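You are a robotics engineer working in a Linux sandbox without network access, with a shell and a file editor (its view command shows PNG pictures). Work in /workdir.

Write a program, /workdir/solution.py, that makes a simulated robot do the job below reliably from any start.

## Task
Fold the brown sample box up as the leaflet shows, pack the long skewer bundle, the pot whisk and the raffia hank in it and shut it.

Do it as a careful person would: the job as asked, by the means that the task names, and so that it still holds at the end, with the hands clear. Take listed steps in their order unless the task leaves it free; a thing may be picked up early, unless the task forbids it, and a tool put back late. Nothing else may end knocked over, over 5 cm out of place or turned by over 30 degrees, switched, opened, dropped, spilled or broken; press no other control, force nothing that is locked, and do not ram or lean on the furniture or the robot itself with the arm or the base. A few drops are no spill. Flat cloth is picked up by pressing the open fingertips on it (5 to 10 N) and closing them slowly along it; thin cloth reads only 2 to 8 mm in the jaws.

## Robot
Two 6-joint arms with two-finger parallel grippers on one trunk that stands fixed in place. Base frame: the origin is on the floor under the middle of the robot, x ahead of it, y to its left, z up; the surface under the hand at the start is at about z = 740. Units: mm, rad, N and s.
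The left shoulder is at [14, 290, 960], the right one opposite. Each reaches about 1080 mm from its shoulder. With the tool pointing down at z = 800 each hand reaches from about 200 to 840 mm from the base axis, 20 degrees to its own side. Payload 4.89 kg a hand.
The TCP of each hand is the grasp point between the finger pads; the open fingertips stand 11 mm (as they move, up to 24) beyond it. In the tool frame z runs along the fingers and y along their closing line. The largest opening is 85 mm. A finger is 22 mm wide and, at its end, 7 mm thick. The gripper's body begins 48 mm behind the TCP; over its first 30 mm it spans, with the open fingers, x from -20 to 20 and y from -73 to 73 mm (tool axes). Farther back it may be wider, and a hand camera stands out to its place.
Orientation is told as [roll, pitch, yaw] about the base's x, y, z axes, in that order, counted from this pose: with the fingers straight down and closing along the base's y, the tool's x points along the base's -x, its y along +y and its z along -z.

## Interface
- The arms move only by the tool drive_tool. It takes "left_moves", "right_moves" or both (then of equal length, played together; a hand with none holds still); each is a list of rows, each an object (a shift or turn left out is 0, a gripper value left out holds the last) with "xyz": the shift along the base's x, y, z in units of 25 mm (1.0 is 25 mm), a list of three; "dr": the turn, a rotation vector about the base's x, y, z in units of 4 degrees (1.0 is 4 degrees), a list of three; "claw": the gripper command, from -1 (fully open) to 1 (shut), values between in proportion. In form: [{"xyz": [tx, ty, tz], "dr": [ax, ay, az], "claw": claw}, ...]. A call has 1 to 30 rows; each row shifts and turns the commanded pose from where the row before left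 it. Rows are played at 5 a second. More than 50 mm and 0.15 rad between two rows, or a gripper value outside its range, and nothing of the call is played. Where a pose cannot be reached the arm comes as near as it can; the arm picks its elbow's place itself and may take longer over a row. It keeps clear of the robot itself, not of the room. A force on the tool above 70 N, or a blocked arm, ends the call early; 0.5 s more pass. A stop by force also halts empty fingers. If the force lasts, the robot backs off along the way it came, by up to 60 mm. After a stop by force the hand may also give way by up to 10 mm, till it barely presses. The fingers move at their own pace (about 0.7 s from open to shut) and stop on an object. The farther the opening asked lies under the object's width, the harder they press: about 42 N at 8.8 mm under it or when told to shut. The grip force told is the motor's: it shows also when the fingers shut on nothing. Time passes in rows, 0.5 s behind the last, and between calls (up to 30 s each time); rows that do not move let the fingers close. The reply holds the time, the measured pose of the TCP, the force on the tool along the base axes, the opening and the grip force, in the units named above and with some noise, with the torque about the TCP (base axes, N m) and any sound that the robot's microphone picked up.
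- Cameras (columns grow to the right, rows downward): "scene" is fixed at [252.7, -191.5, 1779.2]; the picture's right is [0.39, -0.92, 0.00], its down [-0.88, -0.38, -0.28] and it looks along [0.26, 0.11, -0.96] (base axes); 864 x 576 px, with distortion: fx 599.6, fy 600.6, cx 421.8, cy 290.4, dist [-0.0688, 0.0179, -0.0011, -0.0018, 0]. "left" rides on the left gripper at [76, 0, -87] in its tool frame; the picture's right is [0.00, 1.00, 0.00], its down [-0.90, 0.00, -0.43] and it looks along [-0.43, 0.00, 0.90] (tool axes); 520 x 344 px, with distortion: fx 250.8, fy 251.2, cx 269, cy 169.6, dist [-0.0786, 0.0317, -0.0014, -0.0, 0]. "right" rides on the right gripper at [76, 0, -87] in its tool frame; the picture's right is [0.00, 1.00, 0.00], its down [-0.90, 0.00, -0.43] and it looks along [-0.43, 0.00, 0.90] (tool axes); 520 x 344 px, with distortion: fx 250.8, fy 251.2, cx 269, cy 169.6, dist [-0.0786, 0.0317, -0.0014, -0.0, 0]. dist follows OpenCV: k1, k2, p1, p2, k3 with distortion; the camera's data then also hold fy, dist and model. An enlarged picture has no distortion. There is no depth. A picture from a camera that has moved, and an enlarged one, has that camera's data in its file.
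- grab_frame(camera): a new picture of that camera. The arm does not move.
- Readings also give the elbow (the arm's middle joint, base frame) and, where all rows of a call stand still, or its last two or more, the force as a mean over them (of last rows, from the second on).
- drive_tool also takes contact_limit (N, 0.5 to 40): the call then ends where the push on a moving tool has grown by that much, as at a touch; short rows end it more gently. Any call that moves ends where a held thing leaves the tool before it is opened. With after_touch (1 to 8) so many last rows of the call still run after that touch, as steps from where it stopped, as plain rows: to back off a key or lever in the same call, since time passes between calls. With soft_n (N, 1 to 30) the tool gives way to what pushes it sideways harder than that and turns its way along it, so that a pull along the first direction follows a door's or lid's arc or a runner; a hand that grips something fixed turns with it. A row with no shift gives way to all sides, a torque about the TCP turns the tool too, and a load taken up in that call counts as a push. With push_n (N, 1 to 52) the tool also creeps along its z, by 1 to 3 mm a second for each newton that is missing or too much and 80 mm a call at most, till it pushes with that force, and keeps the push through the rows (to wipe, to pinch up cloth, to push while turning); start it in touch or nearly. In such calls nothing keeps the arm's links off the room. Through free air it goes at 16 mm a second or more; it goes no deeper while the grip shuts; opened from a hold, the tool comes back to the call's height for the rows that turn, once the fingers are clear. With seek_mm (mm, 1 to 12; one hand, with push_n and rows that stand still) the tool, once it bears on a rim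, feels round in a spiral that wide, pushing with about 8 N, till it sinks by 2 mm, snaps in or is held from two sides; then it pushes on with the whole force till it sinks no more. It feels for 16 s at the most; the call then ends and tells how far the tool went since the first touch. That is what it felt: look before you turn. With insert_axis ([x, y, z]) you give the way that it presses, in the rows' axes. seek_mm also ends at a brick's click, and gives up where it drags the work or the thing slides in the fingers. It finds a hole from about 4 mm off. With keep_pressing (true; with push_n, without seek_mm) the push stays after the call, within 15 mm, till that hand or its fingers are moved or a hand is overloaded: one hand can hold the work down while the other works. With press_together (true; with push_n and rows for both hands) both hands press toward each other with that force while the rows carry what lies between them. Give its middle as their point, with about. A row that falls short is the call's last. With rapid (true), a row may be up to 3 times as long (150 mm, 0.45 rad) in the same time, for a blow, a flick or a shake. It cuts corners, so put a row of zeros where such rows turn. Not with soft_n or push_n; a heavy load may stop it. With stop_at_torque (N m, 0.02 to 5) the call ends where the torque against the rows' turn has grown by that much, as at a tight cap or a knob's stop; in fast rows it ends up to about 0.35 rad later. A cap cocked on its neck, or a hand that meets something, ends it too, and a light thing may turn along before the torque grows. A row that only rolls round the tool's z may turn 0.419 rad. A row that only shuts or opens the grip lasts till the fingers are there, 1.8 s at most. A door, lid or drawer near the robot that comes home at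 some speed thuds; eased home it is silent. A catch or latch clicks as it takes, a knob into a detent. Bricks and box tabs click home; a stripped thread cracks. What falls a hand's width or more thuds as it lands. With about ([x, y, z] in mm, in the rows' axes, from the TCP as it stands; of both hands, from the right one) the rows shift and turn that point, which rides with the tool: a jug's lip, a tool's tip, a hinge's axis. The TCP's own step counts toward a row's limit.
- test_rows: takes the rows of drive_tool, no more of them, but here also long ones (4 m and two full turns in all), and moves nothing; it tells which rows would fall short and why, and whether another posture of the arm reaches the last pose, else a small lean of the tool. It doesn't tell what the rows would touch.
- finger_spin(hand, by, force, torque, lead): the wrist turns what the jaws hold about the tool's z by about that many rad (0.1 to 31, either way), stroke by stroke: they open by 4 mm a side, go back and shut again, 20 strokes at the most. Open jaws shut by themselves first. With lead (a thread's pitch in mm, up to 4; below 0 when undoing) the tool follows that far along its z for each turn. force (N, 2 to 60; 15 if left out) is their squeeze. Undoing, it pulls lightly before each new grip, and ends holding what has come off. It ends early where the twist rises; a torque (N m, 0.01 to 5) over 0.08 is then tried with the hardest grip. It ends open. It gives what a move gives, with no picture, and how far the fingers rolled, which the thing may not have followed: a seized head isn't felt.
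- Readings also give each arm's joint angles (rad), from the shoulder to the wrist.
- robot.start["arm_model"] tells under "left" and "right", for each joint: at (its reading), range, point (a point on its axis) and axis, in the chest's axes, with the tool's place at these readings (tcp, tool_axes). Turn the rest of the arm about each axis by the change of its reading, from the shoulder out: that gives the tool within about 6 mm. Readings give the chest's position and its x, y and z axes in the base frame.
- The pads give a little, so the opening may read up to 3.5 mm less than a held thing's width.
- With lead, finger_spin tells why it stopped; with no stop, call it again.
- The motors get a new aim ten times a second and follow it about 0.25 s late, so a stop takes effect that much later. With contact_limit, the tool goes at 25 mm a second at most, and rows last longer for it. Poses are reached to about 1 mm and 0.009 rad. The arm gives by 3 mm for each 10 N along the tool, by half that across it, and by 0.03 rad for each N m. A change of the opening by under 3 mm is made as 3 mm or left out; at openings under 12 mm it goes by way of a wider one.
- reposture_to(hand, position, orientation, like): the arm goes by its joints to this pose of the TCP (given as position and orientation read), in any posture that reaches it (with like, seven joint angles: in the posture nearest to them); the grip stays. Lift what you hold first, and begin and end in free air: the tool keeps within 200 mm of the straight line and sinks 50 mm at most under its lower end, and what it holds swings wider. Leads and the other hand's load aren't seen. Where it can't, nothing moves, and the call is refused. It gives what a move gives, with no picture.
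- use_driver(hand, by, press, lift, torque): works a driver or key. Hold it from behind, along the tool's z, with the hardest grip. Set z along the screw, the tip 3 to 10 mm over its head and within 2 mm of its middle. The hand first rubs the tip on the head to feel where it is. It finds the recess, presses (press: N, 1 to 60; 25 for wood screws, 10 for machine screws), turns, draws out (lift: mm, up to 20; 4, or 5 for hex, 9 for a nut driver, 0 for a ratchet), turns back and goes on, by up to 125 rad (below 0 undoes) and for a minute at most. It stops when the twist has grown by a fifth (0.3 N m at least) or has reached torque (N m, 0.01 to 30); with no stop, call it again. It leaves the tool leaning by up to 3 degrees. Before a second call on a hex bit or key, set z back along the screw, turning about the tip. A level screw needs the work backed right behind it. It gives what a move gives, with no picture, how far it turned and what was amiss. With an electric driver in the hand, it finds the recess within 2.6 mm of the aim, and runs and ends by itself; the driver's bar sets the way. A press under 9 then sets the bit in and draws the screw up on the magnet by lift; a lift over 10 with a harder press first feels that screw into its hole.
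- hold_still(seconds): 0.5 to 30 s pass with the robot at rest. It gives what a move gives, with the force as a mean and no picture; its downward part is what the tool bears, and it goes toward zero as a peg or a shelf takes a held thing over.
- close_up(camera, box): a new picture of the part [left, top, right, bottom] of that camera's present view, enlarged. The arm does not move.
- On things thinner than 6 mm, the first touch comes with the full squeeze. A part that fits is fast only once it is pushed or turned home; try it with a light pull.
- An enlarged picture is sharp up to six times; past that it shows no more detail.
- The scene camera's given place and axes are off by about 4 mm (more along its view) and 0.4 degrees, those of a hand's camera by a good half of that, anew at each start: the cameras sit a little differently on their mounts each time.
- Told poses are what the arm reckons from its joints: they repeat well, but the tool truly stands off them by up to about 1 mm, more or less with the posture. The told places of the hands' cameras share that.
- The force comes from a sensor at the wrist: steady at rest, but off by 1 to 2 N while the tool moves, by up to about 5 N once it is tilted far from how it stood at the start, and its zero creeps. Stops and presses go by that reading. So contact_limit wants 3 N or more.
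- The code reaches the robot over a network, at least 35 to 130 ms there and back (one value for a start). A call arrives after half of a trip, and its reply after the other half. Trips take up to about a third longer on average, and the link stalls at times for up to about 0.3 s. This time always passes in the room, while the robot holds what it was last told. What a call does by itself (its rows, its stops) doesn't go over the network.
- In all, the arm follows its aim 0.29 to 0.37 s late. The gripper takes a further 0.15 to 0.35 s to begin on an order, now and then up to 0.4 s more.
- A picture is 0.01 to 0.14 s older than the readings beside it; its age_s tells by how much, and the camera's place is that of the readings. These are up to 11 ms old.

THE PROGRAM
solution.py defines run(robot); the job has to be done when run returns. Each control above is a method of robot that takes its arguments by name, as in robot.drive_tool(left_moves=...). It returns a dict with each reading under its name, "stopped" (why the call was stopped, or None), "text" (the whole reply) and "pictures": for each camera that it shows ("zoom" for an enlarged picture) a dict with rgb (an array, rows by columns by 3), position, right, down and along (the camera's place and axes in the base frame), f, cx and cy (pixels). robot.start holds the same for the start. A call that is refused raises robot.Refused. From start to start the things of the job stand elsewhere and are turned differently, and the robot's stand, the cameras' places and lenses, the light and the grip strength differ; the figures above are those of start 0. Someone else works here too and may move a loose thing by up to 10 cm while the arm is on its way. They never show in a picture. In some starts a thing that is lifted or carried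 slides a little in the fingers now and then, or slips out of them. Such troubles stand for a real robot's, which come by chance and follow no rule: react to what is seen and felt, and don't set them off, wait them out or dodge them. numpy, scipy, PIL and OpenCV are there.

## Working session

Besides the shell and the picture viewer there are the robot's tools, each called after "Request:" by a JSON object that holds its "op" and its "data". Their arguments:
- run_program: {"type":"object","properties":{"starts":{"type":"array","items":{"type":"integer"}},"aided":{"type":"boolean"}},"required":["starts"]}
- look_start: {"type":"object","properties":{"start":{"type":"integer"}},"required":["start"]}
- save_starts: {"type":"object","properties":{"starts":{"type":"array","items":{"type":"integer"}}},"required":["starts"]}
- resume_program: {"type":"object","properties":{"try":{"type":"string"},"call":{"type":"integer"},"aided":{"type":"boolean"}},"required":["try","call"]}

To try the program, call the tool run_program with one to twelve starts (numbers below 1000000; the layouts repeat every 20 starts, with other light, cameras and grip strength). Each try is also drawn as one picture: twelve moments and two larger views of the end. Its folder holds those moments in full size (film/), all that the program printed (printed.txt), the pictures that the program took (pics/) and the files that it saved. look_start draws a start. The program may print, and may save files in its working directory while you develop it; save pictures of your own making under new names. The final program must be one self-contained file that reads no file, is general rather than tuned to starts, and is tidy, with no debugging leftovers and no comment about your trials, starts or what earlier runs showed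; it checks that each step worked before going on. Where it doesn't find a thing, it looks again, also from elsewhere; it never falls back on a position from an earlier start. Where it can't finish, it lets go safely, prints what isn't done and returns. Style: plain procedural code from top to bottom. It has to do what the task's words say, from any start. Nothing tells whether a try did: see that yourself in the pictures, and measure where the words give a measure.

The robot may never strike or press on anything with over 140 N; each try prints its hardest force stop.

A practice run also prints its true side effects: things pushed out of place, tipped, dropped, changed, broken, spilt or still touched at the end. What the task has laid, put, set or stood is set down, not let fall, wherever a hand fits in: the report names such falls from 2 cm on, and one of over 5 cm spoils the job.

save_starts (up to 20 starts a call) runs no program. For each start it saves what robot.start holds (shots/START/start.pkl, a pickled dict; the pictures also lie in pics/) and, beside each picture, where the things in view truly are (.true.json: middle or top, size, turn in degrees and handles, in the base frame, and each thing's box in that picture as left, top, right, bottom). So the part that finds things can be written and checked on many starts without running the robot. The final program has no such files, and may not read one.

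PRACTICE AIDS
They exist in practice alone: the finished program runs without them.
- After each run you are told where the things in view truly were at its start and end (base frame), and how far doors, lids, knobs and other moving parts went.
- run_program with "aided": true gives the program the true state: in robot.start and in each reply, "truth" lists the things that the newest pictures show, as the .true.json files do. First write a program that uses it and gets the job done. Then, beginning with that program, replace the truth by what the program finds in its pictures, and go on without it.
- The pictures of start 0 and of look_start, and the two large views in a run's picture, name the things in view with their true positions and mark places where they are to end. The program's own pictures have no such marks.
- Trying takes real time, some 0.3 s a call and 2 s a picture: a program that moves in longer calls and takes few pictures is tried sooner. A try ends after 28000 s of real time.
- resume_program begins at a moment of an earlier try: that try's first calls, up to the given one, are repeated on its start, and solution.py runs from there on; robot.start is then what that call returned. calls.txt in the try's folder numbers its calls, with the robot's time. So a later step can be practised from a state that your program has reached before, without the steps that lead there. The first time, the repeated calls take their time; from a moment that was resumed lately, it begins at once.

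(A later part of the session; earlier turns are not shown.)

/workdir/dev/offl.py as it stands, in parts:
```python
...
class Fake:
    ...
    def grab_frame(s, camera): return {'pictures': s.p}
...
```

View /workdir/v/end.png

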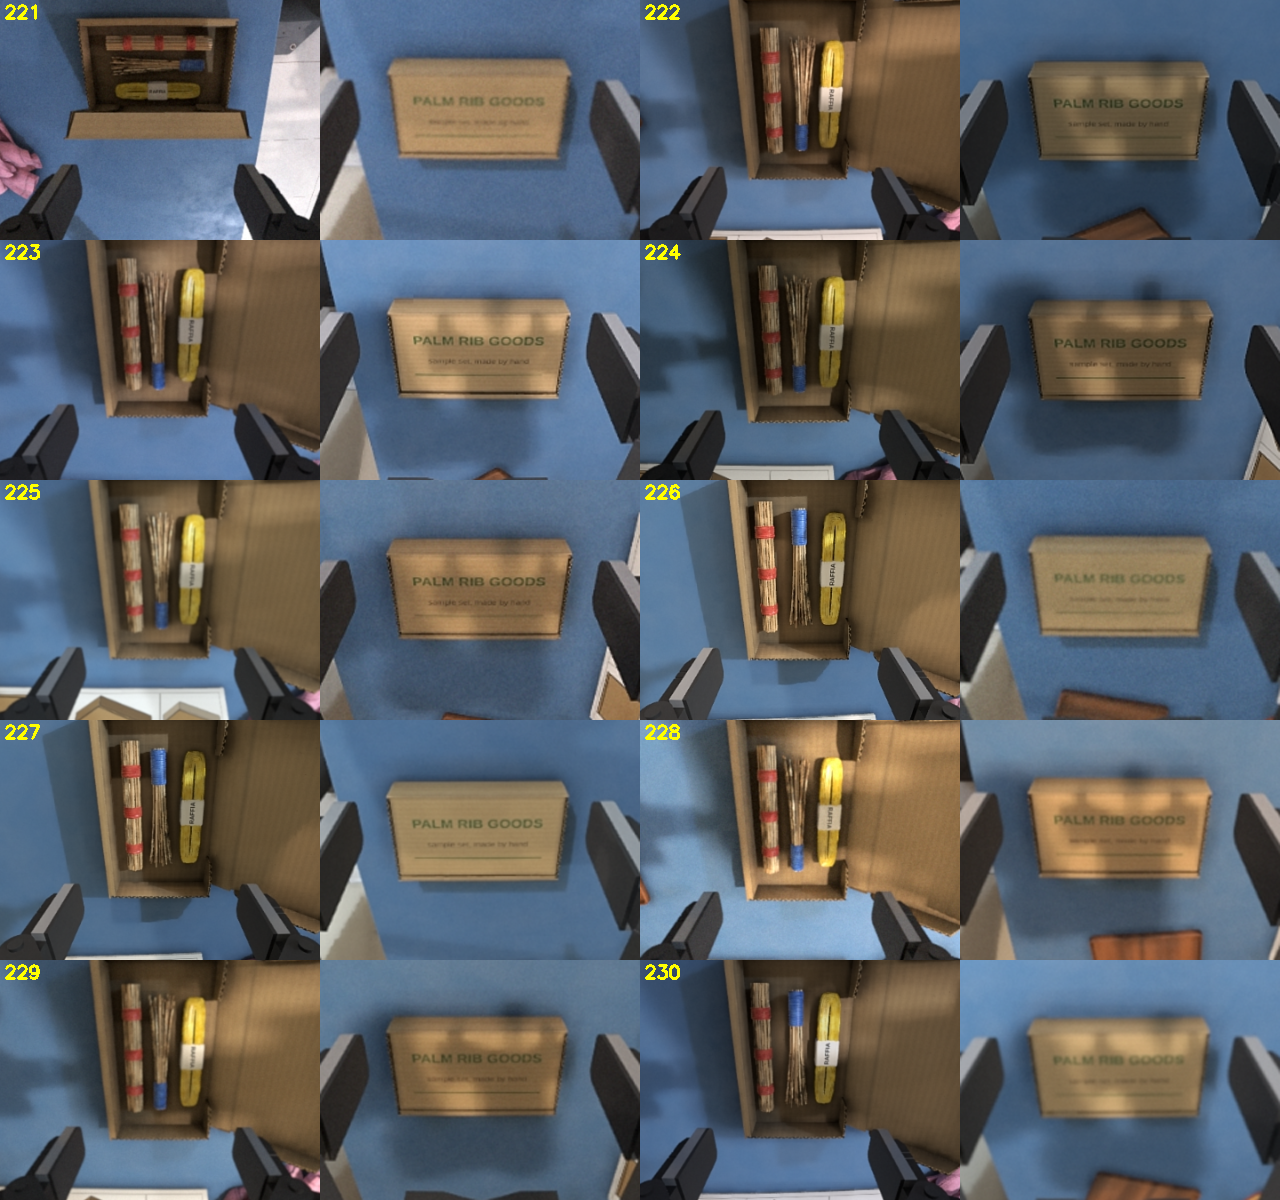

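```bash
cd /workdir && python3 - <<'E'
import cv2, numpy as np
d='/workdir/runs/073_start221/pics/'
ims=[cv2.imread(d+n+'.png') for n in ('399_right','402_left','415_left','417_right','419_left','433_left')]
for i,n in zip(ims,('399','402','415','417','419','433')): cv2.putText(i,n,(4,18),0,0.6,(0,255,255),2)
cv2.imwrite('v/m.png',np.vstack([np.hstack(ims[:3]),np.hstack(ims[3:])]))
E
cat > /tmp/wait.py <<'E'
def run(robot):
    for i in range(4):
        robot.hold_still(seconds=30)
        robot.grab_frame(camera='left')
E
cp solution.py solution_final_072.py; cp /tmp/wait.py solution.py
```

```text
(no output)
```

View /workdir/v/m.png

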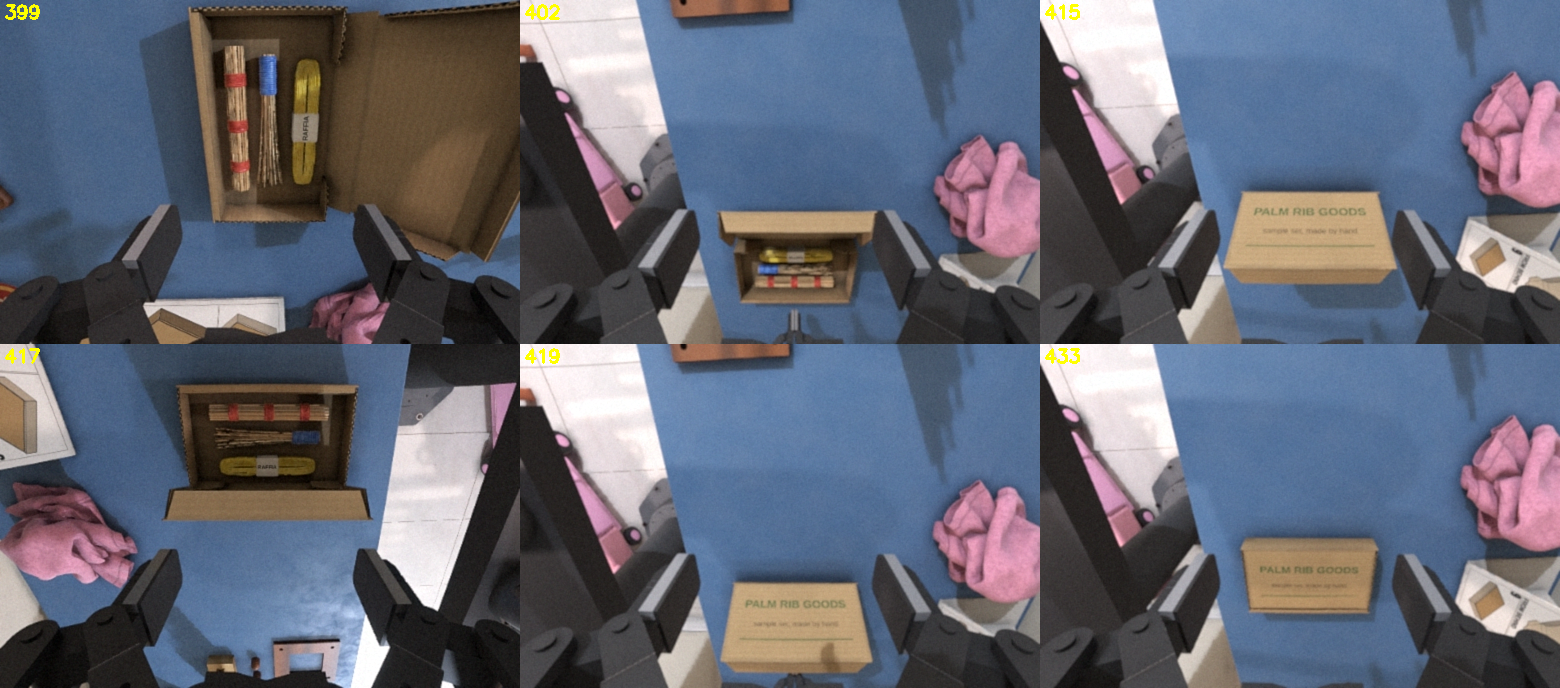

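Request:
{"op": "resume_program", "data": {"try": "073_start221", "call": 382}}

```text
start 221: the program ran to its end; ended at 1043 s after 8 calls; force stops 0; side effects: none; picture: runs/074_start221/film.png
truly, at the start (base frame, mm): brown sample box middle [476.0, -7.0, 741.0], turned -102.0 degrees; long skewer bundle middle [530.0, -279.0, 755.0], turned -164.0 degrees; brown sample box inside top [478.0, -7.0, 743.0], turned -102.0 degrees; pot whisk middle [545.0, -337.0, 753.0], turned -164.0 degrees; raffia hank middle [563.0, -395.0, 753.0], turned -164.0 degrees; brown sample box left lid wing middle [672.0, 74.0, 741.0], turned to 0.0 degrees (shut 90.0, open 0.0); brown sample box left back ear middle [590.0, 102.0, 741.0], turned to 0.0 degrees (shut 90.0, open 0.0); goods tray middle [546.0, -337.0, 746.0], turned -164.0 degrees; brown sample box lid middle [644.0, -44.0, 741.0], turned to 0.0 degrees (shut 90.0, open 0.0); brown sample box back wall middle [563.0, -26.0, 741.0], turned to -0.0 degrees (shut 90.0, open 0.0); brown sample box lid flap middle [721.0, -60.0, 741.0], turned to 0.0 degrees (shut 90.0, open 0.0); brown sample box left side middle [504.0, 121.0, 741.0], turned to 0.0 degrees (shut 90.0, open 0.0); leaflet middle [916.0, -48.0, 873.0], turned -89.0 degrees; brown sample box right lid wing middle [620.0, -162.0, 741.0], turned to 0.0 degrees (shut 90.0, open 0.0); brown sample box left front ear middle [417.0, 139.0, 741.0], turned to 0.0 degrees (shut 90.0, open 0.0); brown sample box right back ear middle [534.0, -153.0, 741.0], turned to 0.0 degrees (shut 90.0, open 0.0)
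truly, at the end (base frame, mm): brown sample box inside top [520.0, 154.0, 743.0], turned -2.0 degrees; brown sample box wall top middle [517.0, 86.0, 780.0], turned to 90.2 degrees (shut 90.0, open 0.0); brown sample box front wall middle [517.0, 83.0, 761.0], turned to 89.2 degrees (shut 90.0, open 0.0); brown sample box lid flap middle [517.0, 95.0, 766.0], turned to 86.1 degrees (shut 90.0, open 0.0); brown sample box back wall middle [522.0, 223.0, 761.0], turned to 86.6 degrees (shut 90.0, open 0.0); brown sample box inner wall middle [517.0, 90.0, 761.0], turned to 88.7 degrees (shut 90.0, open 0.0); brown sample box lid middle [520.0, 160.0, 780.0], turned to 92.9 degrees (shut 90.0, open 0.0); brown sample box left lid wing middle [414.0, 161.0, 766.0], turned to 93.7 degrees (shut 90.0, open 0.0); brown sample box left side middle [408.0, 157.0, 761.0], turned to 91.1 degrees (shut 90.0, open 0.0); brown sample box right side middle [630.0, 148.0, 761.0], turned to 92.0 degrees (shut 90.0, open 0.0); goods tray middle [546.0, -337.0, 746.0], turned -164.0 degrees; top frame middle [450.0, 670.0, 745.0], turned -90.0 degrees; pink t-shirt middle [867.0, 301.0, 772.0], its own corners (two of the hem, then the upper outer ends) [[946.0, 305.0, 741.0], [874.0, 297.0, 741.0], [818.0, 399.0, 741.0], [922.0, 224.0, 741.0]], the middle of its top edge [783.0, 323.0, 745.0], 21% lying open
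truly, parts that move: brown sample box left lid wing turns from 90 (shut) to 0 (open) degrees: 0 at the start, 0 to 165.6 on the way, 93.7 at the end; brown sample box left back ear turns from 90 (shut) to 0 (open) degrees: 0 at the start, -78.9 to 172 on the way, 89.3 at the end; brown sample box lid turns from 90 (shut) to 0 (open) degrees: 0 at the start, 0 to 94.5 on the way, 92.9 at the end; brown sample box back wall turns from 90 (shut) to 0 (open) degrees: -0 at the start, -0.1 to 90.8 on the way, 86.6 at the end; brown sample box lid flap turns from 90 (shut) to 0 (open) degrees: 0 at the start, 0 to 139.9 on the way, 86.1 at the end; brown sample box left side turns from 90 (shut) to 0 (open) degrees: 0 at the start, 0 to 161.3 on the way, 91.1 at the end; brown sample box right lid wing turns from 90 (shut) to 0 (open) degrees: 0 at the start, 0 to 167.7 on the way, 95.9 at the end; brown sample box left front ear turns from 90 (shut) to 0 (open) degrees: 0 at the start, -78.9 to 172 on the way, 89.5 at the end
```

```bash
cd /workdir && cp solution_final_072.py solution.py && cmp solution.py runs/073_start230/solution.py && cmp solution.py runs/072_start211/solution.py && echo "identical to the tested file" && grep -nE "open\(|truth|import " solution.py && python3 -c "import solution; print(solution.run)"
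```

```text
identical to the tested file
7:import math
9:import cv2
10:import numpy as np
11:from scipy.optimize import least_squares
12:from scipy.spatial.transform import Rotation
<function run at 0x7fecd338f740>
```

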